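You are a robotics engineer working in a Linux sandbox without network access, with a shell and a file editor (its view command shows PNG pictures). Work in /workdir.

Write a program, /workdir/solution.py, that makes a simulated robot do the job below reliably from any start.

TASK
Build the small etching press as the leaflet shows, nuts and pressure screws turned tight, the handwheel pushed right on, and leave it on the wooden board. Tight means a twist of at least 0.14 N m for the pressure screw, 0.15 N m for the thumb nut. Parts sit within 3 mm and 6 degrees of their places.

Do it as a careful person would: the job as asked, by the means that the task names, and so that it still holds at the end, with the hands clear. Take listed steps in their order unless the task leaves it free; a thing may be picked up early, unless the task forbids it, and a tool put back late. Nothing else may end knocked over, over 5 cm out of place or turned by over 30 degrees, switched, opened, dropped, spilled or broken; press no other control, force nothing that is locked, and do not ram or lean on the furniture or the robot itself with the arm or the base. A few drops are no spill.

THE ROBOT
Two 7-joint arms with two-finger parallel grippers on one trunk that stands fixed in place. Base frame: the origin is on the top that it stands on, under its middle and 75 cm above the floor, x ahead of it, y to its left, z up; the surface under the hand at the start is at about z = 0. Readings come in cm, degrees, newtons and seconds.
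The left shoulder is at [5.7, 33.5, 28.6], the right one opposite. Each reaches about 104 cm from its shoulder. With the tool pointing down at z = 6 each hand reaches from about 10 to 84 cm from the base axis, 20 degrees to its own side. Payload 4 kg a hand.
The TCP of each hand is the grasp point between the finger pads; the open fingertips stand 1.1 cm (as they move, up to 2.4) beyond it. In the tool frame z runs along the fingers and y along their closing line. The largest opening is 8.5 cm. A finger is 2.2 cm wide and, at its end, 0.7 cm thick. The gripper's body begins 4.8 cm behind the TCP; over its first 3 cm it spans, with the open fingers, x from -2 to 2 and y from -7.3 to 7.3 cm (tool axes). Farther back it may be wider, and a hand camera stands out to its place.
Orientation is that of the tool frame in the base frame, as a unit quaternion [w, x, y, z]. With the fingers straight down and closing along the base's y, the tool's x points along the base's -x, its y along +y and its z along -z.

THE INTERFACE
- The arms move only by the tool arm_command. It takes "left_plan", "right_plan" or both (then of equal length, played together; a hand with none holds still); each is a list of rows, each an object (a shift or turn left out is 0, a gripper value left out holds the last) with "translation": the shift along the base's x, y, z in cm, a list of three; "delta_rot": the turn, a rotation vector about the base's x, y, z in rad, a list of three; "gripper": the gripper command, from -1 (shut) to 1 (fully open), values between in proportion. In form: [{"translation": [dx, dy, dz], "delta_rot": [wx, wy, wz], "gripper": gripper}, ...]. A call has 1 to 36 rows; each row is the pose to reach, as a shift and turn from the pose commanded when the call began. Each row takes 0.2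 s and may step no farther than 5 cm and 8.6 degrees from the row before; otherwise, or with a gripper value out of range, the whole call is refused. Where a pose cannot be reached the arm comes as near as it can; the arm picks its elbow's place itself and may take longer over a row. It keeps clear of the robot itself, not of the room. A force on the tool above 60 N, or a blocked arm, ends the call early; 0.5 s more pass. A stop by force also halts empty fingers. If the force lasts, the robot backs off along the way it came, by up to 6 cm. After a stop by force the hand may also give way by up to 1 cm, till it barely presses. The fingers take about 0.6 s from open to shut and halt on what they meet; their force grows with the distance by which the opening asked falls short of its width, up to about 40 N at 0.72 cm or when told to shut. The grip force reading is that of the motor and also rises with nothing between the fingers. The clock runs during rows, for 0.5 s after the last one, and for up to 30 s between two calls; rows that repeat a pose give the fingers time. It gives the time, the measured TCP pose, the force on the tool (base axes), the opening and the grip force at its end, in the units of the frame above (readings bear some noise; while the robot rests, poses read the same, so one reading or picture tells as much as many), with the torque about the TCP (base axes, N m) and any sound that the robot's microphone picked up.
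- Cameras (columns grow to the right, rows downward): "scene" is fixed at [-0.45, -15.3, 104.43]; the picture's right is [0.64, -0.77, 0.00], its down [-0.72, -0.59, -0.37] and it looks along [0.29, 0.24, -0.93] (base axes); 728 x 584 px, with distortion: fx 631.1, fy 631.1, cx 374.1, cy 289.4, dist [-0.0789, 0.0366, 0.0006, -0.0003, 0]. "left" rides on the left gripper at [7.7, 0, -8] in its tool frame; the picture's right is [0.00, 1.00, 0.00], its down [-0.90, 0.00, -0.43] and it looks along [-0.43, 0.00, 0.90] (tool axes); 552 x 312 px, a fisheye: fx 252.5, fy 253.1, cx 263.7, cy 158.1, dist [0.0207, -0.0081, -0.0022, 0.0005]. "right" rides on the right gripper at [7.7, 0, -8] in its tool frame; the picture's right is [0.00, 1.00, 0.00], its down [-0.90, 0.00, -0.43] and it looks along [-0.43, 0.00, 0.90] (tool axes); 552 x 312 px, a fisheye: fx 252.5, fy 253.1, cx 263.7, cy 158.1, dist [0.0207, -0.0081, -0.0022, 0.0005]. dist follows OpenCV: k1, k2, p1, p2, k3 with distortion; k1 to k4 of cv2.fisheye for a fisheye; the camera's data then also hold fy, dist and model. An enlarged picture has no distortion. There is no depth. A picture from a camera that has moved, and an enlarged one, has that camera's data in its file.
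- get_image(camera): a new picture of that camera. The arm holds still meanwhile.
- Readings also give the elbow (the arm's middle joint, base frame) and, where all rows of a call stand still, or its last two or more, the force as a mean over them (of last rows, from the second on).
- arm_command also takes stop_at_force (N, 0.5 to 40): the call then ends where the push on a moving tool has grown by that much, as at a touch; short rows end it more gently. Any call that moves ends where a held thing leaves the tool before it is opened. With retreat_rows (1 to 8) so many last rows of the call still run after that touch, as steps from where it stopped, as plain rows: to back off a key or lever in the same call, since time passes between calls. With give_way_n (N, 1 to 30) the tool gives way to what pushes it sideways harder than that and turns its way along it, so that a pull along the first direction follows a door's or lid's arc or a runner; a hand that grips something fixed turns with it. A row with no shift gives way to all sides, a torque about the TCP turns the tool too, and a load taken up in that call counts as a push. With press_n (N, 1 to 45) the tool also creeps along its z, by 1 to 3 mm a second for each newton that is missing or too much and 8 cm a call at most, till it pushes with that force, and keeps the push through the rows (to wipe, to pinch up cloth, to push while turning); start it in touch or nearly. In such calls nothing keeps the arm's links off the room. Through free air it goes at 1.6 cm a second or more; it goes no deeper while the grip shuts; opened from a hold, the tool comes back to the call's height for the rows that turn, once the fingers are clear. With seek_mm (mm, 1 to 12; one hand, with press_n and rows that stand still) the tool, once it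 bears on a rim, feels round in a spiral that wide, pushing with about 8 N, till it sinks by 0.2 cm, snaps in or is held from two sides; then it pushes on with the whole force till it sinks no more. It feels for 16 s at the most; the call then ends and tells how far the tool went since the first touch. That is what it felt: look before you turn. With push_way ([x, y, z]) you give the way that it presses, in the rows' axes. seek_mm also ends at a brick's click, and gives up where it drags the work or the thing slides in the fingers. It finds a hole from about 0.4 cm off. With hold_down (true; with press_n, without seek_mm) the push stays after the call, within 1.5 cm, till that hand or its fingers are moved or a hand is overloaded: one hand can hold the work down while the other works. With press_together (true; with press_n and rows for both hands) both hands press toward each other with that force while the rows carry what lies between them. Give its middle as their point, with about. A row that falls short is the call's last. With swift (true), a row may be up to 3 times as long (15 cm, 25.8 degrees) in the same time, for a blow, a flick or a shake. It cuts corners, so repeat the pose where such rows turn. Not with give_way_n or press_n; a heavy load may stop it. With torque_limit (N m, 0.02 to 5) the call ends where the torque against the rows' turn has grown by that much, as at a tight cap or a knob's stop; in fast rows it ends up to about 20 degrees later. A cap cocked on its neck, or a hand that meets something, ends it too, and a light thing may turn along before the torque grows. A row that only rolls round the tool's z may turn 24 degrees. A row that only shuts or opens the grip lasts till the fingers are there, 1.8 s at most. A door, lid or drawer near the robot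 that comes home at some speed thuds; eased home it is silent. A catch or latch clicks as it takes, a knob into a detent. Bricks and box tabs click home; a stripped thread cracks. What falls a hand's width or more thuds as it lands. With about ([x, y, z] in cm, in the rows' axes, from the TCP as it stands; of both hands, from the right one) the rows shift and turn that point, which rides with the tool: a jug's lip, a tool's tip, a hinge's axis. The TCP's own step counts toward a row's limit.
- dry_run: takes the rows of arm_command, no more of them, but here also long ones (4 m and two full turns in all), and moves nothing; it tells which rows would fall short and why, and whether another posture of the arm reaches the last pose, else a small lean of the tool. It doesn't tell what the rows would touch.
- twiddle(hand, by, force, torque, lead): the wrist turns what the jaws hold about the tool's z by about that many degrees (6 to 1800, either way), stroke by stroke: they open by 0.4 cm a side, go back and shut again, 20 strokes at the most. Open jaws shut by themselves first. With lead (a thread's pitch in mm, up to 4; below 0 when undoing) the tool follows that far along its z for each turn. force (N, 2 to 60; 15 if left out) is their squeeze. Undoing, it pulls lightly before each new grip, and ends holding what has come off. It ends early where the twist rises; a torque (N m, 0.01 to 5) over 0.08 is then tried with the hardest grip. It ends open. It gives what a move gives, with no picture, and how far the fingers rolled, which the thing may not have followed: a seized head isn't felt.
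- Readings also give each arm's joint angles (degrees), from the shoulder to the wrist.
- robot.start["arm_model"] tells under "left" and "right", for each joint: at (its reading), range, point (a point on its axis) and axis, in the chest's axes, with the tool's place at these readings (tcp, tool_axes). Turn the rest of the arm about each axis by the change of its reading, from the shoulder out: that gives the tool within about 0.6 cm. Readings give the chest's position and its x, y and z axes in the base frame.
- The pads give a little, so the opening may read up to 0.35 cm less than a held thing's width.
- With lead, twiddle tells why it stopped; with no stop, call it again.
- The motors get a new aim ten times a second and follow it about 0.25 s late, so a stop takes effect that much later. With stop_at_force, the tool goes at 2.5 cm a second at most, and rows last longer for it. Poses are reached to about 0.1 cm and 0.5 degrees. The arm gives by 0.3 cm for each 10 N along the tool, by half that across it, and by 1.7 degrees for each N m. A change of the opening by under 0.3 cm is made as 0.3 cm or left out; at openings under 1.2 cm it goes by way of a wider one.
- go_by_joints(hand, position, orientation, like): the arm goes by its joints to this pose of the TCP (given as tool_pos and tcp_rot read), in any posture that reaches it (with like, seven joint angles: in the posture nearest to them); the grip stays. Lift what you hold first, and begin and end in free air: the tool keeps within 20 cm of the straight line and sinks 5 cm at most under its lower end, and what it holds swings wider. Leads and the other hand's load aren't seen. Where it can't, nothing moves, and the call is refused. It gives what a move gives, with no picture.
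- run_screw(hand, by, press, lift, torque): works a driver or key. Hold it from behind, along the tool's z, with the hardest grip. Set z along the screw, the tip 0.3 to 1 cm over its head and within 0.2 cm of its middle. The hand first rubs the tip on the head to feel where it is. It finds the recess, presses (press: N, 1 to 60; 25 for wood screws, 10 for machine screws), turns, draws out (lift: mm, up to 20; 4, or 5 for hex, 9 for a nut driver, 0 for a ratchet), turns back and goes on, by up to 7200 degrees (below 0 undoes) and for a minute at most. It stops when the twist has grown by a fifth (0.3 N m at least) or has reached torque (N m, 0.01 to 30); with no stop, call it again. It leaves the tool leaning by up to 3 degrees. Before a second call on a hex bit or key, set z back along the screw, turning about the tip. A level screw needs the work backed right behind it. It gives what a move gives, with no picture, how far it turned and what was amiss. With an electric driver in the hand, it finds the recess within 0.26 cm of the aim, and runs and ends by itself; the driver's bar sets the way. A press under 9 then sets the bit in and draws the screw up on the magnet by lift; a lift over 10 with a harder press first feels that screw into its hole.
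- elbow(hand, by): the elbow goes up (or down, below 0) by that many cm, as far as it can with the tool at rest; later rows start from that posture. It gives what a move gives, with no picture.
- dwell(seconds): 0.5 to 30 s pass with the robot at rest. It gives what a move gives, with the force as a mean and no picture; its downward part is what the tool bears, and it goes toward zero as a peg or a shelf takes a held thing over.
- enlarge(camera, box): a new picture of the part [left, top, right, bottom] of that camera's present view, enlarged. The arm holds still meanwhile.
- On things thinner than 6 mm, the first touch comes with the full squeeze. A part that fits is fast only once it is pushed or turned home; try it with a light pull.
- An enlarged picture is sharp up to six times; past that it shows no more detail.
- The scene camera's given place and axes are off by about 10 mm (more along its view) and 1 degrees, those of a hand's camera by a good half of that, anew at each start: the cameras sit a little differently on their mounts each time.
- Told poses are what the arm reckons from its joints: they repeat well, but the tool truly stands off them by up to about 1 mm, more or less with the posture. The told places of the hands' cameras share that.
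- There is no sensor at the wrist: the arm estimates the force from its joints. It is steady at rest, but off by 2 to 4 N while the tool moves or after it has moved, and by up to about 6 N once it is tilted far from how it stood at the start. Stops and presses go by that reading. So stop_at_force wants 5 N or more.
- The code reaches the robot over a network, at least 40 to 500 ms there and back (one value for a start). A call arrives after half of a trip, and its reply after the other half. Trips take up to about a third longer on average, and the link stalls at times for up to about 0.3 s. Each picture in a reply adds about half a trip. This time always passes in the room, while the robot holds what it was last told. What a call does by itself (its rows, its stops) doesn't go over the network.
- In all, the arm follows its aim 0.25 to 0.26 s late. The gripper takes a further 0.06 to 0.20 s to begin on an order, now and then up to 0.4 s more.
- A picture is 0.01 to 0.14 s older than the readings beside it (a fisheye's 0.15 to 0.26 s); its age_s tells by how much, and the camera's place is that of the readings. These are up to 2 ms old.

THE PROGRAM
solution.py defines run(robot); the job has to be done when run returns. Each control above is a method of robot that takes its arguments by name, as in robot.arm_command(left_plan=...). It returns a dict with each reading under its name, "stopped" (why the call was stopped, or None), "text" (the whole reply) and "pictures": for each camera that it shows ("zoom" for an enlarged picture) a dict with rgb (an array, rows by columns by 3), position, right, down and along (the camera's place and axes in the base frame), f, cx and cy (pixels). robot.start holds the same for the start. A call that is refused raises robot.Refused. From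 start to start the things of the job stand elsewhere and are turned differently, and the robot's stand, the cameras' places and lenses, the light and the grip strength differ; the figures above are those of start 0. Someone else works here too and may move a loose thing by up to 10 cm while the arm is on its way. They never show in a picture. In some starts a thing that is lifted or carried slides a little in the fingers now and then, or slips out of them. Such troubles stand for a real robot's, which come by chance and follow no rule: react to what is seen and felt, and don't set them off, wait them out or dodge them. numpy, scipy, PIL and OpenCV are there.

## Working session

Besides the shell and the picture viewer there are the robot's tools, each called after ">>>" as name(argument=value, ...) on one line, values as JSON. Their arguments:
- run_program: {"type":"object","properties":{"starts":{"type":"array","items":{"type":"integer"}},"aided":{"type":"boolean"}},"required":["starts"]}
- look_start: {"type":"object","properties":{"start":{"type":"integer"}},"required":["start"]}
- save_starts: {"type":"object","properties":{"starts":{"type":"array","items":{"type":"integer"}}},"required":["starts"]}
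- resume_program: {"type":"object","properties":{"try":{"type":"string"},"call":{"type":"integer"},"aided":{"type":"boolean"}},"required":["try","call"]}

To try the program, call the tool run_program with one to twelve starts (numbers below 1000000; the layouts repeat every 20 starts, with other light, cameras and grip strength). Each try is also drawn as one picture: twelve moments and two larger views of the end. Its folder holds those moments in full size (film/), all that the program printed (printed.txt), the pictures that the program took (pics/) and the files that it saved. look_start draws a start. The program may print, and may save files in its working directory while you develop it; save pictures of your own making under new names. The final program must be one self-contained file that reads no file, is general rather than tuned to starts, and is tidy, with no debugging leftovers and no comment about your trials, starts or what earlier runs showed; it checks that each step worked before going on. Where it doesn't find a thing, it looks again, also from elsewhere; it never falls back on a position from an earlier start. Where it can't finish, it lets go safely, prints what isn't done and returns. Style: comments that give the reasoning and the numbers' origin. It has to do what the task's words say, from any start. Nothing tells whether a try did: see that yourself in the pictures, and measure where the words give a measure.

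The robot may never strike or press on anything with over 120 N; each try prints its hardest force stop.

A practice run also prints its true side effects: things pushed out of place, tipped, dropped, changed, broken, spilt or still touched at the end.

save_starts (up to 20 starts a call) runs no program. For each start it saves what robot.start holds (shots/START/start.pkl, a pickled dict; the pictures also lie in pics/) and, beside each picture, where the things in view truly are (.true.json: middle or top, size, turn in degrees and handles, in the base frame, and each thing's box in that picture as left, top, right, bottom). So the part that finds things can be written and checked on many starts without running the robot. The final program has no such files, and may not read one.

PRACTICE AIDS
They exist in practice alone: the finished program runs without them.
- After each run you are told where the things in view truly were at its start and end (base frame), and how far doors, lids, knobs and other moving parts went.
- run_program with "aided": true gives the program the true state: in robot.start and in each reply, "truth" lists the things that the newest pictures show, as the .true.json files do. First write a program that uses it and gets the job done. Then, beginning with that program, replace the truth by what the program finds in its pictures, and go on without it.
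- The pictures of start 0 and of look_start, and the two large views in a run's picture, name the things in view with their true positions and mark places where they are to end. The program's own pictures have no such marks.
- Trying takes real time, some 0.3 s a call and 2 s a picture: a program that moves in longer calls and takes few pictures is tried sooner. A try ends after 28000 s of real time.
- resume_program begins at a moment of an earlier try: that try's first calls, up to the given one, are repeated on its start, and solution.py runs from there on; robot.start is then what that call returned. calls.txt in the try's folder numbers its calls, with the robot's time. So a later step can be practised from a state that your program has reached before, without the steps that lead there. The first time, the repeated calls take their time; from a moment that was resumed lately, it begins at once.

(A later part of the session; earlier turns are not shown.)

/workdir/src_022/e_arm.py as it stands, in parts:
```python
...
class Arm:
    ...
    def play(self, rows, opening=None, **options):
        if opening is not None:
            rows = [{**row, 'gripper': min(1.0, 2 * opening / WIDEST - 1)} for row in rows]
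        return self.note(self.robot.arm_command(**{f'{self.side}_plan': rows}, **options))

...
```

>>> run_program(starts=[60,62,63,64,65,66,67,68,72,74,81,89])

```text
start 60: the program ran to its end; ended at 2511 s after 692 calls; force stops 0; side effects: none; picture: runs/022_start60/film.png
truly, at the start (base frame, cm): small press frame middle [31.8, 11.1, 5.8], turned -90.0 degrees; wooden board top [32.8, 11.1, 0.0], turned -90.0 degrees; bearing block middle [22.8, 25.6, 1.7], turned -90.0 degrees; bearing block middle [22.8, -3.4, 1.7], turned 90.0 degrees; guide roller middle [26.8, 40.1, 2.4], turned -90.0 degrees; bearing block middle [29.8, 25.6, 1.7], turned -90.0 degrees; bearing block middle [29.8, -3.4, 1.7], turned 90.0 degrees; guide roller middle [26.8, 45.1, 2.4], turned -90.0 degrees; lower roller middle [26.8, 33.1, 3.0], turned -90.0 degrees; upper roller middle [27.6, -10.9, 3.4], turned -90.0 degrees; press bed middle [41.3, 34.6, 3.2], turned -90.0 degrees; handwheel middle [23.8, -20.9, 4.9], turned -90.0 degrees; press bridge middle [45.0, -7.3, 2.0], turned -90.0 degrees; press bridge middle [45.0, -18.5, 2.0], turned -90.0 degrees; pressure screw middle [31.8, -17.9, 3.3], turned -90.0 degrees; thumb nut middle [37.9, -2.5, 1.6], turned 1.0 degrees
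truly, at the end (base frame, cm): small press frame middle [32.2, 11.2, 5.8], turned -91.0 degrees; wooden board top [32.8, 11.1, 0.0], turned -90.0 degrees; bearing block middle [37.7, 11.2, 3.1], turned -91.0 degrees; bearing block middle [37.7, 11.2, 7.7], turned 90.0 degrees; guide roller middle [32.2, 17.4, 4.1], turned -90.0 degrees; bearing block middle [26.7, 11.3, 3.1], turned -91.0 degrees; bearing block middle [26.7, 11.3, 7.7], turned 90.0 degrees; guide roller middle [32.2, 5.1, 4.1], turned -90.0 degrees; lower roller middle [32.2, 11.3, 3.5], turned -91.0 degrees; upper roller middle [31.0, 11.2, 7.3], turned -91.0 degrees; press bed middle [32.2, 11.1, 6.0], turned -90.0 degrees; handwheel middle [24.5, 11.3, 7.2], turned -90.0 degrees; press bridge middle [26.7, 11.4, 9.1], turned -91.0 degrees; press bridge middle [37.7, 11.2, 9.1], turned -91.0 degrees; pressure screw middle [37.7, 11.2, 10.9], turned -91.0 degrees; thumb nut middle [37.7, 8.5, 10.1], turned -13.0 degrees
The press is built.

start 62: the program ran to its end; ended at 3976 s after 1249 calls; force stops 0; side effects: none; picture: runs/022_start62/film.png
truly, at the start (base frame, cm): small press frame middle [26.8, 1.1, 5.8], turned -90.0 degrees; wooden board top [27.8, 1.1, 0.0], turned -90.0 degrees; bearing block middle [17.8, 15.6, 1.7], turned -90.0 degrees; bearing block middle [17.8, -13.4, 1.7], turned 90.0 degrees; guide roller middle [21.8, 30.1, 2.4], turned -90.0 degrees; bearing block middle [24.8, 15.6, 1.7], turned -90.0 degrees; bearing block middle [24.8, -13.4, 1.7], turned 90.0 degrees; guide roller middle [21.8, 35.1, 2.4], turned -90.0 degrees; lower roller middle [21.8, 23.1, 3.0], turned -90.0 degrees; upper roller middle [22.6, -20.9, 3.4],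 turned -90.0 degrees; press bed middle [36.3, 24.6, 3.2], turned -90.0 degrees; handwheel middle [18.8, -30.9, 4.9], turned -90.0 degrees; press bridge middle [40.0, -17.3, 2.0], turned -90.0 degrees; press bridge middle [40.0, -28.5, 2.0], turned -90.0 degrees; pressure screw middle [26.8, -27.9, 3.3], turned -90.0 degrees; thumb nut middle [41.1, -10.5, 1.6], turned 174.0 degrees
truly, at the end (base frame, cm): small press frame middle [27.0, 1.1, 5.8], turned -90.0 degrees; wooden board top [27.8, 1.1, 0.0], turned -90.0 degrees; bearing block middle [32.5, 1.1, 3.1], turned -90.0 degrees; bearing block middle [21.5, 1.1, 7.7], turned 90.0 degrees; guide roller middle [27.0, -5.2, 4.1], turned -90.0 degrees; bearing block middle [21.5, 1.1, 3.1], turned -90.0 degrees; bearing block middle [32.5, 1.1, 7.7], turned 90.0 degrees; guide roller middle [27.1, 7.2, 4.1], turned -90.0 degrees; lower roller middle [27.0, 1.1, 3.5], turned -90.0 degrees; upper roller middle [25.8, 1.1, 7.3], turned -91.0 degrees; press bed middle [27.0, 0.9, 6.0], turned -91.0 degrees; handwheel middle [17.5, 1.1, 7.1], turned -85.0 degrees; press bridge middle [32.5, 1.1, 9.1], turned -90.0 degrees; press bridge middle [21.4, 1.1, 9.1], turned -91.0 degrees; pressure screw middle [32.5, 1.1, 10.9], turned -89.0 degrees; thumb nut middle [32.5, -1.6, 10.1], turned 172.0 degrees
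Not done: a handwheel could not be put in. Still to put in: handwheel.

start 63: the program ran to its end; ended at 1727 s after 605 calls; force stops 0; side effects: none; picture: runs/022_start63/film.png
truly, at the start (base frame, cm): small press frame middle [31.8, 1.1, 5.8], turned -90.0 degrees; wooden board top [32.8, 1.1, 0.0], turned -90.0 degrees; bearing block middle [22.8, 15.6, 1.7], turned -90.0 degrees; bearing block middle [22.8, -13.4, 1.7], turned 90.0 degrees; guide roller middle [26.8, 30.1, 2.4], turned -90.0 degrees; bearing block middle [34.3, -13.6, 1.7], turned 180.0 degrees; bearing block middle [29.8, -13.4, 1.7], turned 90.0 degrees; guide roller middle [26.8, 35.1, 2.4], turned -90.0 degrees; lower roller middle [26.8, 23.1, 3.0], turned -90.0 degrees; upper roller middle [27.6, -20.9, 3.4], turned -90.0 degrees; press bed middle [41.3, 24.6, 3.2], turned -90.0 degrees; handwheel middle [23.8, -30.9, 4.9], turned -90.0 degrees; press bridge middle [45.0, -17.3, 2.0], turned -90.0 degrees; press bridge middle [45.0, -28.5, 2.0], turned -90.0 degrees; pressure screw middle [31.8, -27.9, 3.3], turned -90.0 degrees; thumb nut middle [40.0, -14.4, 1.6], turned -90.0 degrees
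truly, at the end (base frame, cm): small press frame middle [31.8, 1.1, 5.8], turned -90.0 degrees; wooden board top [32.8, 1.1, 0.0], turned -90.0 degrees; bearing block middle [37.3, 1.1, 3.1], turned -90.0 degrees; bearing block middle [26.3, 1.1, 7.7], turned 90.0 degrees; guide roller middle [31.7, -5.1, 4.1], turned -90.0 degrees; bearing block middle [26.3, 1.1, 3.1], turned -90.0 degrees; bearing block middle [37.3, 1.1, 7.7], turned 90.0 degrees; guide roller middle [31.8, 7.3, 4.1], turned -90.0 degrees; lower roller middle [31.8, 1.1, 3.5], turned -90.0 degrees; upper roller middle [30.6, 1.2, 7.3], turned -90.0 degrees; press bed middle [31.8, 1.0, 6.0], turned -90.0 degrees; handwheel middle [23.8, -30.9, 4.9], turned -90.0 degrees; press bridge middle [49.5, -15.4, 0.4], turned -91.0 degrees; press bridge middle [37.4, 1.1, 9.1], turned -90.0 degrees; pressure screw middle [31.8, -27.9, 3.3], turned -90.0 degrees; thumb nut middle [40.0, -14.4, 1.6], turned -90.0 degrees
bridge: a part slipped; looking again
Not done: a bridge could not be put in. Still to put in: bridge, thumb nut, thumb nut, thumb nut, thumb nut, pressure screw, pressure screw, handwheel.

start 64: the program ran to its end; ended at 2697 s after 740 calls; force stops 0; side effects: none; picture: runs/022_start64/film.png
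truly, at the start (base frame, cm): small press frame middle [31.8, -3.9, 5.8], turned -90.0 degrees; wooden board top [32.8, -3.9, 0.0], turned -90.0 degrees; bearing block middle [22.8, 10.6, 1.7], turned -90.0 degrees; bearing block middle [22.8, -18.4, 1.7], turned 90.0 degrees; guide roller middle [26.8, 25.1, 2.4], turned -90.0 degrees; bearing block middle [29.8, 10.6, 1.7], turned -90.0 degrees; bearing block middle [29.8, -18.4, 1.7], turned 90.0 degrees; guide roller middle [26.8, 30.1, 2.4], turned -90.0 degrees; lower roller middle [26.8, 18.1, 3.0], turned -90.0 degrees; upper roller middle [27.6, -25.9, 3.4], turned -90.0 degrees; press bed middle [41.3, 19.6, 3.2], turned -90.0 degrees; handwheel middle [23.8, -35.9, 4.9], turned -90.0 degrees; press bridge middle [45.0, -22.3, 2.0], turned -90.0 degrees; press bridge middle [45.0, -33.5, 2.0], turned -90.0 degrees; pressure screw middle [31.8, -32.9, 3.3], turned -90.0 degrees; thumb nut middle [47.0, -16.1, 1.6], turned 102.0 degrees
truly, at the end (base frame, cm): small press frame middle [32.1, -4.0, 5.8], turned -90.0 degrees; wooden board top [32.8, -3.9, 0.0], turned -90.0 degrees; bearing block middle [37.6, -4.0, 3.1], turned -90.0 degrees; bearing block middle [37.6, -4.0, 7.7], turned 90.0 degrees; guide roller middle [32.1, -10.2, 4.1], turned -90.0 degrees; bearing block middle [26.6, -3.9, 3.1], turned -90.0 degrees; bearing block middle [26.6, -3.9, 7.7], turned 90.0 degrees; guide roller middle [32.2, 2.2, 4.1], turned -90.0 degrees; lower roller middle [32.2, -4.0, 3.5], turned -90.0 degrees; upper roller middle [30.9, -4.0, 7.3], turned -90.0 degrees; press bed middle [32.1, -4.0, 6.0], turned -90.0 degrees; handwheel middle [24.4, -3.9, 7.3], turned 90.0 degrees; press bridge middle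 [37.6, -3.9, 9.1], turned -90.0 degrees; press bridge middle [26.6, -4.0, 9.1], turned -91.0 degrees; pressure screw middle [26.6, -4.0, 10.9], turned -91.0 degrees; thumb nut middle [26.6, -6.6, 10.1], turned 82.0 degrees
The press is built.

start 65: the program ran to its end; ended at 2485 s after 743 calls; force stops 0; side effects: none; picture: runs/022_start65/film.png
truly, at the start (base frame, cm): small press frame middle [31.8, 6.1, 5.8], turned -90.0 degrees; wooden board top [32.8, 6.1, 0.0], turned -90.0 degrees; bearing block middle [22.8, 20.6, 1.7], turned -90.0 degrees; bearing block middle [22.8, -8.4, 1.7], turned 90.0 degrees; guide roller middle [26.8, 35.1, 2.4], turned -90.0 degrees; bearing block middle [29.8, 20.6, 1.7], turned -90.0 degrees; bearing block middle [29.8, -8.4, 1.7], turned 90.0 degrees; guide roller middle [26.8, 40.1, 2.4], turned -90.0 degrees; lower roller middle [26.8, 28.1, 3.0], turned -90.0 degrees; upper roller middle [27.6, -15.9, 3.4], turned -90.0 degrees; press bed middle [41.3, 29.6, 3.2], turned -90.0 degrees; handwheel middle [23.8, -25.9, 4.9], turned -90.0 degrees; press bridge middle [45.0, -12.3, 2.0], turned -90.0 degrees; press bridge middle [45.0, -23.5, 2.0], turned -90.0 degrees; pressure screw middle [31.8, -22.9, 3.3], turned -90.0 degrees; thumb nut middle [42.5, -5.1, 1.6], turned 119.0 degrees
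truly, at the end (base frame, cm): small press frame middle [32.3, 6.1, 5.8], turned -90.0 degrees; wooden board top [32.8, 6.1, 0.0], turned -90.0 degrees; bearing block middle [37.8, 6.1, 3.1], turned -90.0 degrees; bearing block middle [26.8, 6.2, 7.7], turned 90.0 degrees; guide roller middle [32.3, -0.1, 4.1], turned -90.0 degrees; bearing block middle [26.8, 6.2, 3.1], turned -90.0 degrees; bearing block middle [37.8, 6.1, 7.7], turned 90.0 degrees; guide roller middle [32.3, 12.3, 4.1], turned -90.0 degrees; lower roller middle [32.3, 6.1, 3.5], turned -90.0 degrees; upper roller middle [31.1, 6.1, 7.3], turned -90.0 degrees; press bed middle [32.3, 6.0, 6.0], turned -91.0 degrees; handwheel middle [24.6, 6.2, 7.3], turned -90.0 degrees; press bridge middle [37.8, 6.1, 9.1], turned -91.0 degrees; press bridge middle [26.8, 6.2, 9.1], turned -91.0 degrees; pressure screw middle [37.8, 6.1, 10.9], turned -90.0 degrees; thumb nut middle [37.8, 8.8, 10.1], turned 113.0 degrees
thumb nut: a part slipped; looking again
The press is built.

start 66: the program ran to its end; ended at 2352 s after 718 calls; force stops 0; side effects: none; picture: runs/022_start66/film.png
truly, at the start (base frame, cm): small press frame middle [31.8, 6.1, 5.8], turned -90.0 degrees; wooden board top [32.8, 6.1, 0.0], turned -90.0 degrees; bearing block middle [22.8, 20.6, 1.7], turned -90.0 degrees; bearing block middle [22.8, -8.4, 1.7], turned 90.0 degrees; guide roller middle [26.8, 35.1, 2.4], turned -90.0 degrees; bearing block middle [29.8, 20.6, 1.7], turned -90.0 degrees; bearing block middle [29.8, -8.4, 1.7], turned 90.0 degrees; guide roller middle [26.8, 40.1, 2.4], turned -90.0 degrees; lower roller middle [26.8, 28.1, 3.0], turned -90.0 degrees; upper roller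 middle [27.6, -15.9, 3.4], turned -90.0 degrees; press bed middle [41.3, 29.6, 3.2], turned -90.0 degrees; handwheel middle [23.8, -25.9, 4.9], turned -90.0 degrees; press bridge middle [45.0, -12.3, 2.0], turned -90.0 degrees; press bridge middle [45.0, -23.5, 2.0], turned -90.0 degrees; pressure screw middle [31.8, -22.9, 3.3], turned -90.0 degrees; thumb nut middle [40.5, -5.6, 1.6], turned -112.0 degrees
truly, at the end (base frame, cm): small press frame middle [32.2, 6.1, 5.8], turned -91.0 degrees; wooden board top [32.8, 6.1, 0.0], turned -90.0 degrees; bearing block middle [37.7, 6.0, 3.1], turned -91.0 degrees; bearing block middle [26.7, 6.1, 7.7], turned 89.0 degrees; guide roller middle [32.1, -0.1, 4.1], turned -91.0 degrees; bearing block middle [26.7, 6.2, 3.1], turned -91.0 degrees; bearing block middle [37.7, 6.0, 7.7], turned 89.0 degrees; guide roller middle [32.3, 12.3, 4.1], turned -91.0 degrees; lower roller middle [32.2, 6.1, 3.5], turned -91.0 degrees; upper roller middle [31.1, 6.1, 7.3], turned -91.0 degrees; press bed middle [32.2, 6.2, 6.0], turned -91.0 degrees; handwheel middle [24.6, 6.2, 7.3], turned -91.0 degrees; press bridge middle [26.7, 6.2, 9.1], turned -91.0 degrees; press bridge middle [37.8, 6.1, 9.1], turned -91.0 degrees; pressure screw middle [37.8, 6.1, 10.9], turned -90.0 degrees; thumb nut middle [26.7, 3.4, 10.1], turned -98.0 degrees
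The press is built.

start 67: the program ran to its end; ended at 2340 s after 692 calls; force stops 0; side effects: none; picture: runs/022_start67/film.png
truly, at the start (base frame, cm): small press frame middle [31.8, 11.1, 5.8], turned -90.0 degrees; wooden board top [32.8, 11.1, 0.0], turned -90.0 degrees; bearing block middle [22.8, 25.6, 1.7], turned -90.0 degrees; bearing block middle [22.8, -3.4, 1.7], turned 90.0 degrees; guide roller middle [26.8, 40.1, 2.4], turned -90.0 degrees; bearing block middle [29.8, 25.6, 1.7], turned -90.0 degrees; bearing block middle [29.8, -3.4, 1.7], turned 90.0 degrees; guide roller middle [26.8, 45.1, 2.4], turned -90.0 degrees; lower roller middle [26.8, 33.1, 3.0], turned -90.0 degrees; upper roller middle [27.6, -10.9, 3.4], turned -90.0 degrees; press bed middle [41.3, 34.6, 3.2], turned -90.0 degrees; handwheel middle [23.8, -20.9, 4.9], turned -90.0 degrees; press bridge middle [45.0, -7.3, 2.0], turned -90.0 degrees; press bridge middle [45.0, -18.5, 2.0], turned -90.0 degrees; pressure screw middle [31.8, -17.9, 3.3], turned -90.0 degrees; thumb nut middle [35.1, -1.5, 1.6], turned 30.0 degrees
truly, at the end (base frame, cm): small press frame middle [32.2, 11.3, 5.8], turned -91.0 degrees; wooden board top [32.8, 11.1, 0.0], turned -90.0 degrees; bearing block middle [37.7, 11.2, 3.1], turned -91.0 degrees; bearing block middle [37.7, 11.2, 7.7], turned 89.0 degrees; guide roller middle [32.3, 17.5, 4.1], turned -91.0 degrees; bearing block middle [26.8, 11.3, 3.1], turned -91.0 degrees; bearing block middle [26.7, 11.3, 7.7], turned 89.0 degrees; guide roller middle [32.2, 5.1, 4.1], turned -91.0 degrees; lower roller middle [32.2, 11.3, 3.5], turned -91.0 degrees; upper roller middle [31.0, 11.3, 7.3],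 turned -91.0 degrees; press bed middle [32.3, 11.2, 6.0], turned -91.0 degrees; handwheel middle [24.5, 11.4, 7.3], turned -90.0 degrees; press bridge middle [26.7, 11.4, 9.1], turned -91.0 degrees; press bridge middle [37.8, 11.2, 9.1], turned -91.0 degrees; pressure screw middle [37.8, 11.2, 10.9], turned -91.0 degrees; thumb nut middle [26.7, 8.6, 10.1], turned 16.0 degrees
The press is built.

start 68: the program ran to its end; ended at 2488 s after 682 calls; force stops 0; side effects: none; picture: runs/022_start68/film.png
truly, at the start (base frame, cm): small press frame middle [31.8, 6.1, 5.8], turned -90.0 degrees; wooden board top [32.8, 6.1, 0.0], turned -90.0 degrees; bearing block middle [22.8, 20.6, 1.7], turned -90.0 degrees; bearing block middle [22.8, -8.4, 1.7], turned 90.0 degrees; guide roller middle [26.8, 35.1, 2.4], turned -90.0 degrees; bearing block middle [29.8, 20.6, 1.7], turned -90.0 degrees; bearing block middle [29.8, -8.4, 1.7], turned 90.0 degrees; guide roller middle [26.8, 40.1, 2.4], turned -90.0 degrees; lower roller middle [26.8, 28.1, 3.0], turned -90.0 degrees; upper roller middle [27.6, -15.9, 3.4], turned -90.0 degrees; press bed middle [41.3, 29.6, 3.2], turned -90.0 degrees; handwheel middle [23.8, -25.9, 4.9], turned -90.0 degrees; press bridge middle [45.0, -12.3, 2.0], turned -90.0 degrees; press bridge middle [45.0, -23.5, 2.0], turned -90.0 degrees; pressure screw middle [31.8, -22.9, 3.3], turned -90.0 degrees; thumb nut middle [36.9, -7.0, 1.6], turned 104.0 degrees
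truly, at the end (base frame, cm): small press frame middle [32.2, 6.1, 5.8], turned -90.0 degrees; wooden board top [32.8, 6.1, 0.0], turned -90.0 degrees; bearing block middle [37.7, 6.0, 3.1], turned -90.0 degrees; bearing block middle [26.7, 6.1, 7.7], turned 90.0 degrees; guide roller middle [32.1, -0.2, 4.1], turned -90.0 degrees; bearing block middle [26.7, 6.1, 3.1], turned -90.0 degrees; bearing block middle [37.7, 6.0, 7.7], turned 90.0 degrees; guide roller middle [32.3, 12.2, 4.1], turned -90.0 degrees; lower roller middle [32.2, 6.1, 3.5], turned -90.0 degrees; upper roller middle [31.1, 6.0, 7.3], turned -90.0 degrees; press bed middle [32.3, 6.1, 6.0], turned -90.0 degrees; handwheel middle [24.6, 6.1, 7.2], turned -90.0 degrees; press bridge middle [37.8, 6.0, 9.1], turned -90.0 degrees; press bridge middle [26.8, 6.1, 9.1], turned -90.0 degrees; pressure screw middle [37.8, 6.0, 10.9], turned -90.0 degrees; thumb nut middle [26.7, 3.4, 10.1], turned 78.0 degrees
The press is built.

start 72: the program ran to its end; ended at 3946 s after 1271 calls; force stops 0; side effects: none; picture: runs/022_start72/film.png
truly, at the start (base frame, cm): small press frame middle [31.8, 1.1, 5.8], turned -90.0 degrees; wooden board top [32.8, 1.1, 0.0], turned -90.0 degrees; bearing block middle [22.8, 15.6, 1.7], turned -90.0 degrees; bearing block middle [22.8, -13.4, 1.7], turned 90.0 degrees; guide roller middle [26.8, 30.1, 2.4], turned -90.0 degrees; bearing block middle [29.8, 15.6, 1.7], turned -90.0 degrees; bearing block middle [29.8, -13.4, 1.7], turned 90.0 degrees; guide roller middle [26.8, 35.1, 2.4], turned -90.0 degrees; lower roller middle [26.8, 23.1, 3.0], turned -90.0 degrees; upper roller middle [27.6, -20.9, 3.4], turned -90.0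 degrees; press bed middle [41.3, 24.6, 3.2], turned -90.0 degrees; handwheel middle [23.8, -30.9, 4.9], turned -90.0 degrees; press bridge middle [45.0, -17.3, 2.0], turned -90.0 degrees; press bridge middle [45.0, -28.5, 2.0], turned -90.0 degrees; pressure screw middle [31.8, -27.9, 3.3], turned -90.0 degrees; thumb nut middle [40.0, -14.4, 1.6], turned -90.0 degrees
truly, at the end (base frame, cm): small press frame middle [32.0, 1.1, 5.8], turned -90.0 degrees; wooden board top [32.8, 1.1, 0.0], turned -90.0 degrees; bearing block middle [37.5, 1.1, 3.1], turned -90.0 degrees; bearing block middle [26.5, 1.1, 7.7], turned 90.0 degrees; guide roller middle [31.9, -5.2, 4.1], turned -90.0 degrees; bearing block middle [26.5, 1.1, 3.1], turned -90.0 degrees; bearing block middle [37.5, 1.1, 7.7], turned 90.0 degrees; guide roller middle [32.1, 7.2, 4.1], turned -90.0 degrees; lower roller middle [32.0, 1.1, 3.5], turned -90.0 degrees; upper roller middle [30.8, 1.1, 7.3], turned -90.0 degrees; press bed middle [31.9, 1.0, 6.0], turned -90.0 degrees; handwheel middle [22.5, 1.1, 7.2], turned -90.0 degrees; press bridge middle [37.5, 1.1, 9.1], turned -90.0 degrees; press bridge middle [26.5, 1.1, 9.1], turned -90.0 degrees; pressure screw middle [37.5, 1.1, 10.9], turned -90.0 degrees; thumb nut middle [37.5, -1.6, 10.1], turned -98.0 degrees
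bearing block: a part slipped; looking again
Not done: a handwheel could not be put in. Still to put in: handwheel.

start 74: the program ran to its end; ended at 2588 s after 766 calls; force stops 0; side effects: none; picture: runs/022_start74/film.png
truly, at the start (base frame, cm): small press frame middle [31.8, -3.9, 5.8], turned -90.0 degrees; wooden board top [32.8, -3.9, 0.0], turned -90.0 degrees; bearing block middle [22.8, 10.6, 1.7], turned -90.0 degrees; bearing block middle [22.8, -18.4, 1.7], turned 90.0 degrees; guide roller middle [26.8, 25.1, 2.4], turned -90.0 degrees; bearing block middle [29.8, 10.6, 1.7], turned -90.0 degrees; bearing block middle [29.8, -18.4, 1.7], turned 90.0 degrees; guide roller middle [26.8, 30.1, 2.4], turned -90.0 degrees; lower roller middle [26.8, 18.1, 3.0], turned -90.0 degrees; upper roller middle [27.6, -25.9, 3.4], turned -90.0 degrees; press bed middle [41.3, 19.6, 3.2], turned -90.0 degrees; handwheel middle [23.8, -35.9, 4.9], turned -90.0 degrees; press bridge middle [45.0, -22.3, 2.0], turned -90.0 degrees; press bridge middle [45.0, -33.5, 2.0], turned -90.0 degrees; pressure screw middle [31.8, -32.9, 3.3], turned -90.0 degrees; thumb nut middle [40.0, -19.4, 1.6], turned -90.0 degrees
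truly, at the end (base frame, cm): small press frame middle [32.1, -4.0, 5.8], turned -90.0 degrees; wooden board top [32.8, -3.9, 0.0], turned -90.0 degrees; bearing block middle [37.7, -4.0, 3.1], turned -90.0 degrees; bearing block middle [37.6, -4.0, 7.7], turned 90.0 degrees; guide roller middle [32.1, -10.1, 4.1], turned -90.0 degrees; bearing block middle [26.7, -3.9, 3.1], turned -90.0 degrees; bearing block middle [26.6, -3.9, 7.7], turned 90.0 degrees; guide roller middle [32.2, 2.2, 4.1], turned -90.0 degrees; lower roller middle [32.1, -4.0, 3.5], turned -90.0 degrees; upper roller middle [30.9, -3.9, 7.3], turned -90.0 degrees; press bed middle [32.2, -4.1, 6.0], turned -90.0 degrees; handwheel middle [24.4, -3.9, 7.3], turned 90.0 degrees; press bridge middle [37.6, -4.0, 9.1], turned -90.0 degrees; press bridge middle [26.6, -3.9, 9.1], turned -90.0 degrees; pressure screw middle [26.6, -3.9, 10.9], turned -90.0 degrees; thumb nut middle [26.6, -6.6, 10.1], turned -98.0 degrees
thumb nut: a part slipped; looking again
The press is built.

start 81: the program ran to its end; ended at 4489 s after 1446 calls; force stops 0; side effects: none; picture: runs/022_start81/film.png
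truly, at the start (base frame, cm): small press frame middle [26.8, 1.1, 5.8], turned -90.0 degrees; wooden board top [27.8, 1.1, 0.0], turned -90.0 degrees; bearing block middle [17.8, 15.6, 1.7], turned -90.0 degrees; bearing block middle [17.8, -13.4, 1.7], turned 90.0 degrees; guide roller middle [21.8, 30.1, 2.4], turned -90.0 degrees; bearing block middle [24.8, 15.6, 1.7], turned -90.0 degrees; bearing block middle [24.8, -13.4, 1.7], turned 90.0 degrees; guide roller middle [21.8, 35.1, 2.4], turned -90.0 degrees; lower roller middle [21.8, 23.1, 3.0], turned -90.0 degrees; upper roller middle [22.6, -20.9, 3.4], turned -90.0 degrees; press bed middle [36.3, 24.6, 3.2], turned -90.0 degrees; handwheel middle [18.8, -30.9, 4.9], turned -90.0 degrees; press bridge middle [40.0, -17.3, 2.0], turned -90.0 degrees; press bridge middle [40.0, -28.5, 2.0], turned -90.0 degrees; pressure screw middle [26.8, -27.9, 3.3], turned -90.0 degrees; thumb nut middle [33.6, -12.3, 1.6], turned 33.0 degrees
truly, at the end (base frame, cm): small press frame middle [28.7, 1.3, 5.8], turned -91.0 degrees; wooden board top [27.8, 1.1, 0.0], turned -90.0 degrees; bearing block middle [34.2, 1.2, 3.1], turned -91.0 degrees; bearing block middle [34.2, 1.2, 7.7], turned 89.0 degrees; guide roller middle [28.7, -5.0, 4.1], turned -91.0 degrees; bearing block middle [23.2, 1.3, 3.1], turned -91.0 degrees; bearing block middle [23.2, 1.3, 7.7], turned 89.0 degrees; guide roller middle [28.8, 7.4, 4.1], turned -91.0 degrees; lower roller middle [28.7, 1.3, 3.5], turned -91.0 degrees; upper roller middle [27.5, 1.3, 7.3], turned -91.0 degrees; press bed middle [28.7, 1.2, 6.0], turned -90.0 degrees; handwheel middle [19.2, 1.1, 7.4], turned -70.0 degrees; press bridge middle [34.2, 1.3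, 9.1], turned -91.0 degrees; press bridge middle [23.2, 1.3, 9.1], turned -90.0 degrees; pressure screw middle [34.2, 1.3, 10.9], turned -90.0 degrees; thumb nut middle [23.2, -1.4, 10.1], turned 21.0 degrees
thumb nut: a part slipped; looking again
thumb nut: a part slipped; looking again
Not done: a handwheel could not be put in. Still to put in: handwheel.

start 89: the program ran to its end; ended at 2321 s after 719 calls; force stops 0; side effects: none; picture: runs/022_start89/film.png
truly, at the start (base frame, cm): small press frame middle [26.8, 16.1, 5.8], turned -90.0 degrees; wooden board top [27.8, 16.1, 0.0], turned -90.0 degrees; bearing block middle [17.8, 30.6, 1.7], turned -90.0 degrees; bearing block middle [17.8, 1.6, 1.7], turned 90.0 degrees; guide roller middle [21.8, 45.1, 2.4], turned -90.0 degrees; bearing block middle [24.8, 30.6, 1.7], turned -90.0 degrees; bearing block middle [24.8, 1.6, 1.7], turned 90.0 degrees; guide roller middle [21.8, 50.1, 2.4], turned -90.0 degrees; lower roller middle [21.8, 38.1, 3.0], turned -90.0 degrees; upper roller middle [22.6, -5.9, 3.4], turned -90.0 degrees; press bed middle [36.3, 39.6, 3.2], turned -90.0 degrees; handwheel middle [18.8, -15.9, 4.9], turned -90.0 degrees; press bridge middle [40.0, -2.3, 2.0], turned -90.0 degrees; press bridge middle [40.0, -13.5, 2.0], turned -90.0 degrees; pressure screw middle [26.8, -12.9, 3.3], turned -90.0 degrees; thumb nut middle [33.6, 3.6, 1.6], turned 143.0 degrees
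truly, at the end (base frame, cm): small press frame middle [27.1, 16.1, 5.8], turned -90.0 degrees; wooden board top [27.8, 16.1, 0.0], turned -90.0 degrees; bearing block middle [21.6, 16.1, 3.1], turned -90.0 degrees; bearing block middle [32.6, 16.1, 7.7], turned 90.0 degrees; guide roller middle [27.2, 22.3, 4.1], turned -90.0 degrees; bearing block middle [32.6, 16.1, 3.1], turned -90.0 degrees; bearing block middle [21.6, 16.1, 7.7], turned 90.0 degrees; guide roller middle [27.1, 9.9, 4.1], turned -90.0 degrees; lower roller middle [27.1, 16.1, 3.5], turned -90.0 degrees; upper roller middle [25.9, 16.1, 7.3], turned -90.0 degrees; press bed middle [27.2, 16.1, 6.0], turned -90.0 degrees; handwheel middle [19.4, 16.1, 7.3], turned 90.0 degrees; press bridge middle [32.6, 16.1, 9.1], turned -90.0 degrees; press bridge middle [21.6, 16.1, 9.1], turned -91.0 degrees; pressure screw middle [32.6, 16.1, 10.9], turned -89.0 degrees; thumb nut middle [21.6, 13.4, 10.1], turned 106.0 degrees
The press is built.
```

```bash
cd /workdir; for s in 62 72 81 63; do ls runs/022_start$s; ls runs/022_start$s/pics | wc -l; done; ls runs/022_start72/pics | tail -8; cat runs/022_start72/pics/$(ls runs/022_start72/pics | grep json | tail -1); grep -n twiddle runs/022_start72/calls.txt | tail -2; grep -n twiddle runs/022_start62/calls.txt | tail -1; grep -n twiddle runs/022_start81/calls.txt | tail -1
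```

```text
calls.txt
film
film.png
pics
printed.txt
solution.py
606
calls.txt
film
film.png
pics
printed.txt
solution.py
630
calls.txt
film
film.png
pics
printed.txt
solution.py
668
calls.txt
film
film.png
pics
printed.txt
solution.py
294
984_zoom.json
984_zoom.png
990_zoom.json
990_zoom.png
993_zoom.json
993_zoom.png
995_zoom.json
995_zoom.png
{"position": [22.05, -9.71, 37.96], "right": [0.0016, 1.0, -0.0028], "down": [0.9025, -0.0003, 0.4308], "along": [0.4308, -0.0032, -0.9025], "f": 510.4, "cx": 276.4, "cy": 394.8, "age_s": 0.25}746:746 2514.8 s twiddle
749:749 2529.2 s twiddle
629:629 2319.1 s twiddle
733:733 2487.2 s twiddle
```

View /workdir/runs/022_start72/film.png

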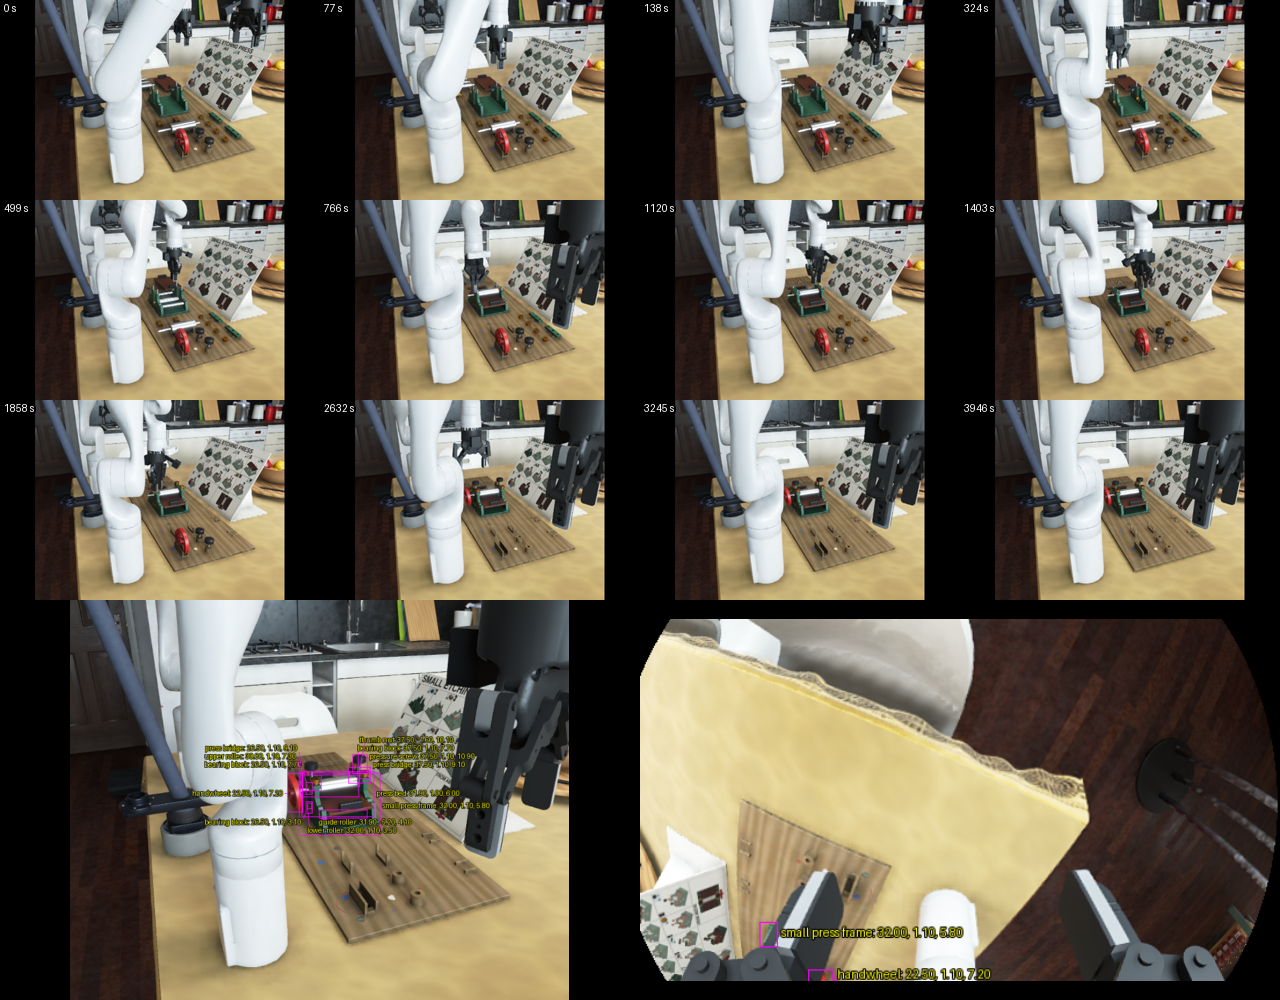

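```bash
cd /workdir; cat dev/mont.py; sed -n 750,850p runs/022_start72/calls.txt | paste - - - - | column -t; ls runs/022_start72/pics | grep png | awk -F_ '$1>750 && $1<860' | sort -n | tr '\n' ' '
```

```text
import sys
from PIL import Image, ImageDraw
def mont(fs,out,cols=2,scale=1):
    ims=[Image.open(f).convert('RGB') for f in fs]
    if scale!=1: ims=[i.resize((int(i.width*scale),int(i.height*scale)),Image.LANCZOS) for i in ims]
    w=max(i.width for i in ims);h=max(i.height for i in ims)
    W=Image.new('RGB',(w*cols,h*((len(ims)+cols-1)//cols)))
    for k,i in enumerate(ims):
        ImageDraw.Draw(i).text((3,3),fs[k].split('/')[-1],fill=(255,0,255))
        W.paste(i,((k%cols)*w,(k//cols)*h))
    W.save(out)
if __name__=='__main__':
    mont(sys.argv[4:],sys.argv[1],int(sys.argv[2]),float(sys.argv[3]))
755_zoom.png 758_zoom.png 763_zoom.png 766_zoom.png 769_zoom.png 774_zoom.png 775_zoom.png 782_zoom.png 792_zoom.png 793_zoom.png 794_zoom.png 803_zoom.png 806_zoom.png 811_zoom.png 814_zoom.png 817_zoom.png 822_zoom.png 823_zoom.png 828_zoom.png 829_zoom.png 838_zoom.png 850_zoom.png 851_zoom.png bash: column: command not found
```

```bash
cd /workdir; sed -n 750,860p runs/022_start72/calls.txt | sed 's/arm_command/ac/' | paste - - - - - - ; cd runs/022_start72/pics; python3 /workdir/dev/mont.py /tmp/m.png 4 0.7 763_zoom.png 766_zoom.png 769_zoom.png 774_zoom.png 775_zoom.png 782_zoom.png 792_zoom.png 793_zoom.png 794_zoom.png 803_zoom.png 806_zoom.png 811_zoom.png 814_zoom.png 817_zoom.png 822_zoom.png 823_zoom.png
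```

```text
750 2529.4 s enlarge	751 2531.3 s ac	752 2532.9 s ac	753 2534.6 s ac	754 2536.7 s ac	755 2536.9 s enlarge
756 2537.2 s enlarge	757 2538.9 s ac	758 2541.0 s ac	759 2543.0 s go_by_joints	760 2544.3 s ac	761 2544.6 s enlarge
762 2544.9 s enlarge	763 2547.9 s ac	764 2552.2 s ac	765 2558.2 s go_by_joints	766 2564.0 s ac	767 2566.4 s elbow
768 2567.5 s ac	769 2569.1 s ac	770 2569.3 s enlarge	771 2571.8 s ac	772 2572.9 s ac	773 2574.9 s ac
774 2576.4 s ac	775 2577.9 s ac	776 2579.8 s ac	777 2582.7 s ac	778 2583.9 s elbow	779 2585.0 s ac
780 2586.5 s ac	781 2586.7 s enlarge	782 2588.0 s enlarge	783 2589.5 s ac	784 2590.6 s ac	785 2591.7 s ac
786 2596.3 s ac	787 2598.6 s go_by_joints	788 2599.7 s ac	789 2604.2 s ac	790 2606.9 s ac	791 2610.7 s ac
792 2612.2 s ac	793 2613.9 s ac	794 2618.4 s ac	795 2621.5 s go_by_joints	796 2623.4 s ac	797 2624.9 s ac
798 2626.8 s ac	799 2628.3 s ac	800 2631.8 s ac	801 2635.0 s elbow	802 2636.1 s ac	803 2637.4 s ac
804 2637.7 s enlarge	805 2638.0 s enlarge	806 2640.1 s ac	807 2641.3 s ac	808 2643.2 s elbow	809 2644.3 s ac
810 2645.6 s ac	811 2645.8 s enlarge	812 2646.2 s enlarge	813 2648.3 s ac	814 2649.4 s ac	815 2650.7 s elbow
816 2651.8 s ac	817 2653.2 s ac	818 2653.3 s enlarge	819 2653.7 s enlarge	820 2655.9 s ac	821 2657.0 s ac
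822 2658.8 s elbow	823 2659.9 s ac	824 2661.2 s ac	825 2661.4 s enlarge	826 2661.8 s enlarge	827 2663.9 s ac
828 2667.5 s ac	829 2673.7 s go_by_joints	830 2673.9 s enlarge	831 2676.3 s ac	832 2679.0 s go_by_joints	833 2679.2 s enlarge
834 2681.6 s ac	835 2681.8 s enlarge	836 2687.2 s ac	837 2692.7 s go_by_joints	838 2695.6 s ac	839 2697.7 s go_by_joints
840 2697.9 s enlarge	841 2708.9 s ac	842 2710.9 s go_by_joints	843 2711.2 s enlarge	844 2713.2 s ac	845 2713.4 s enlarge
846 2720.6 s ac	847 2722.8 s go_by_joints	848 2729.9 s ac	849 2732.6 s go_by_joints	850 2732.8 s enlarge	851 2734.6 s ac
852 2734.8 s enlarge	853 2750.0 s ac	854 2751.5 s ac	855 2751.7 s enlarge	856 2754.5 s ac	857 2759.8 s ac
858 2760.0 s enlarge	859 2762.4 s ac	860 2762.6 s enlarge			
```

View /tmp/m.png

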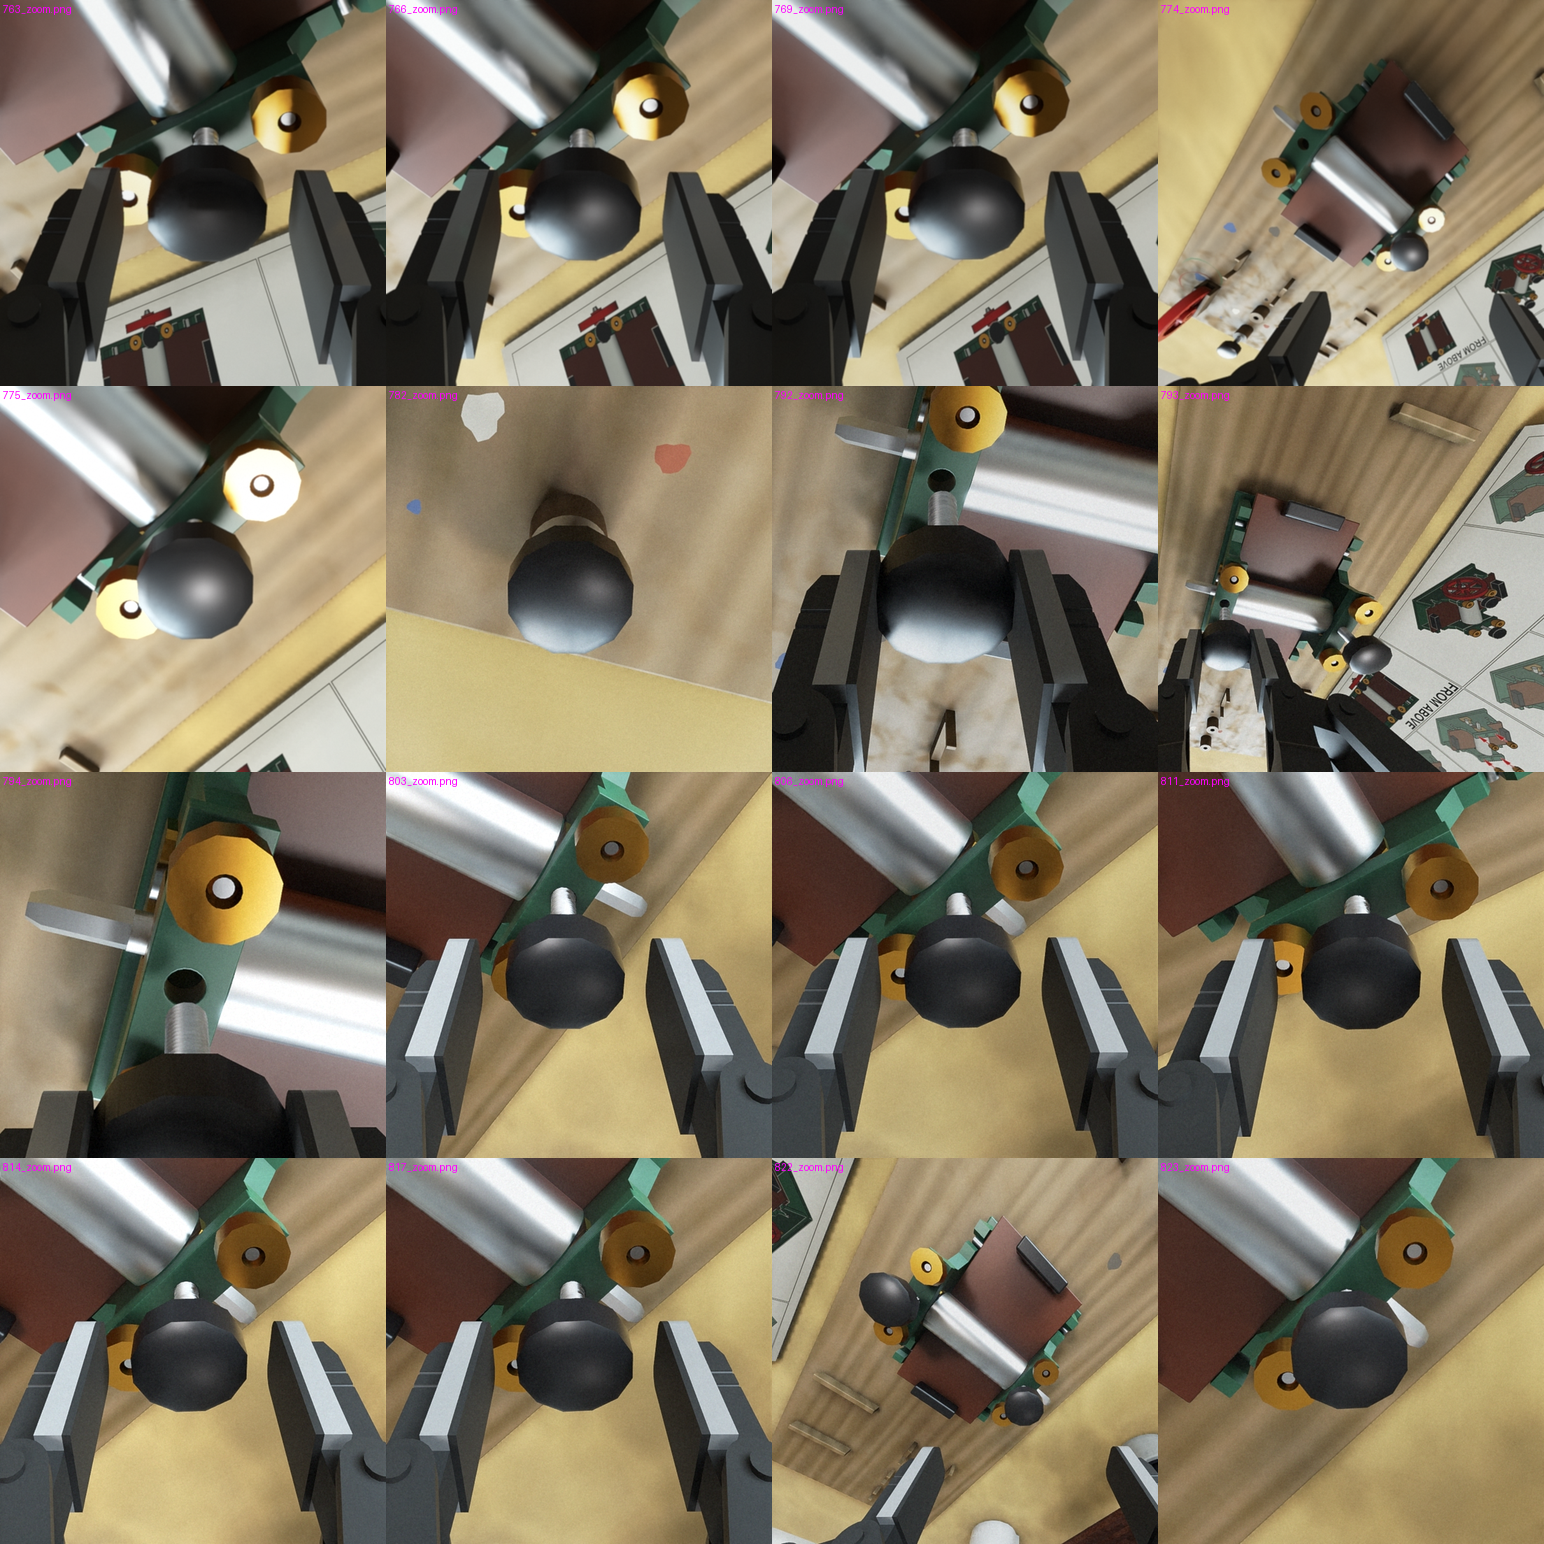

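```bash
cd /workdir/runs/022_start72/pics; L=$(ls | grep png | awk -F_ '$1>823' | sort -n | head -16); echo $L; python3 /workdir/dev/mont.py /tmp/m.png 4 0.7 $L
```

```text
828_zoom.png 829_zoom.png 838_zoom.png 850_zoom.png 851_zoom.png 875_zoom.png 876_zoom.png 883_zoom.png 884_zoom.png 891_zoom.png 892_zoom.png 899_zoom.png 900_zoom.png 904_zoom.png 907_zoom.png 909_zoom.png
```

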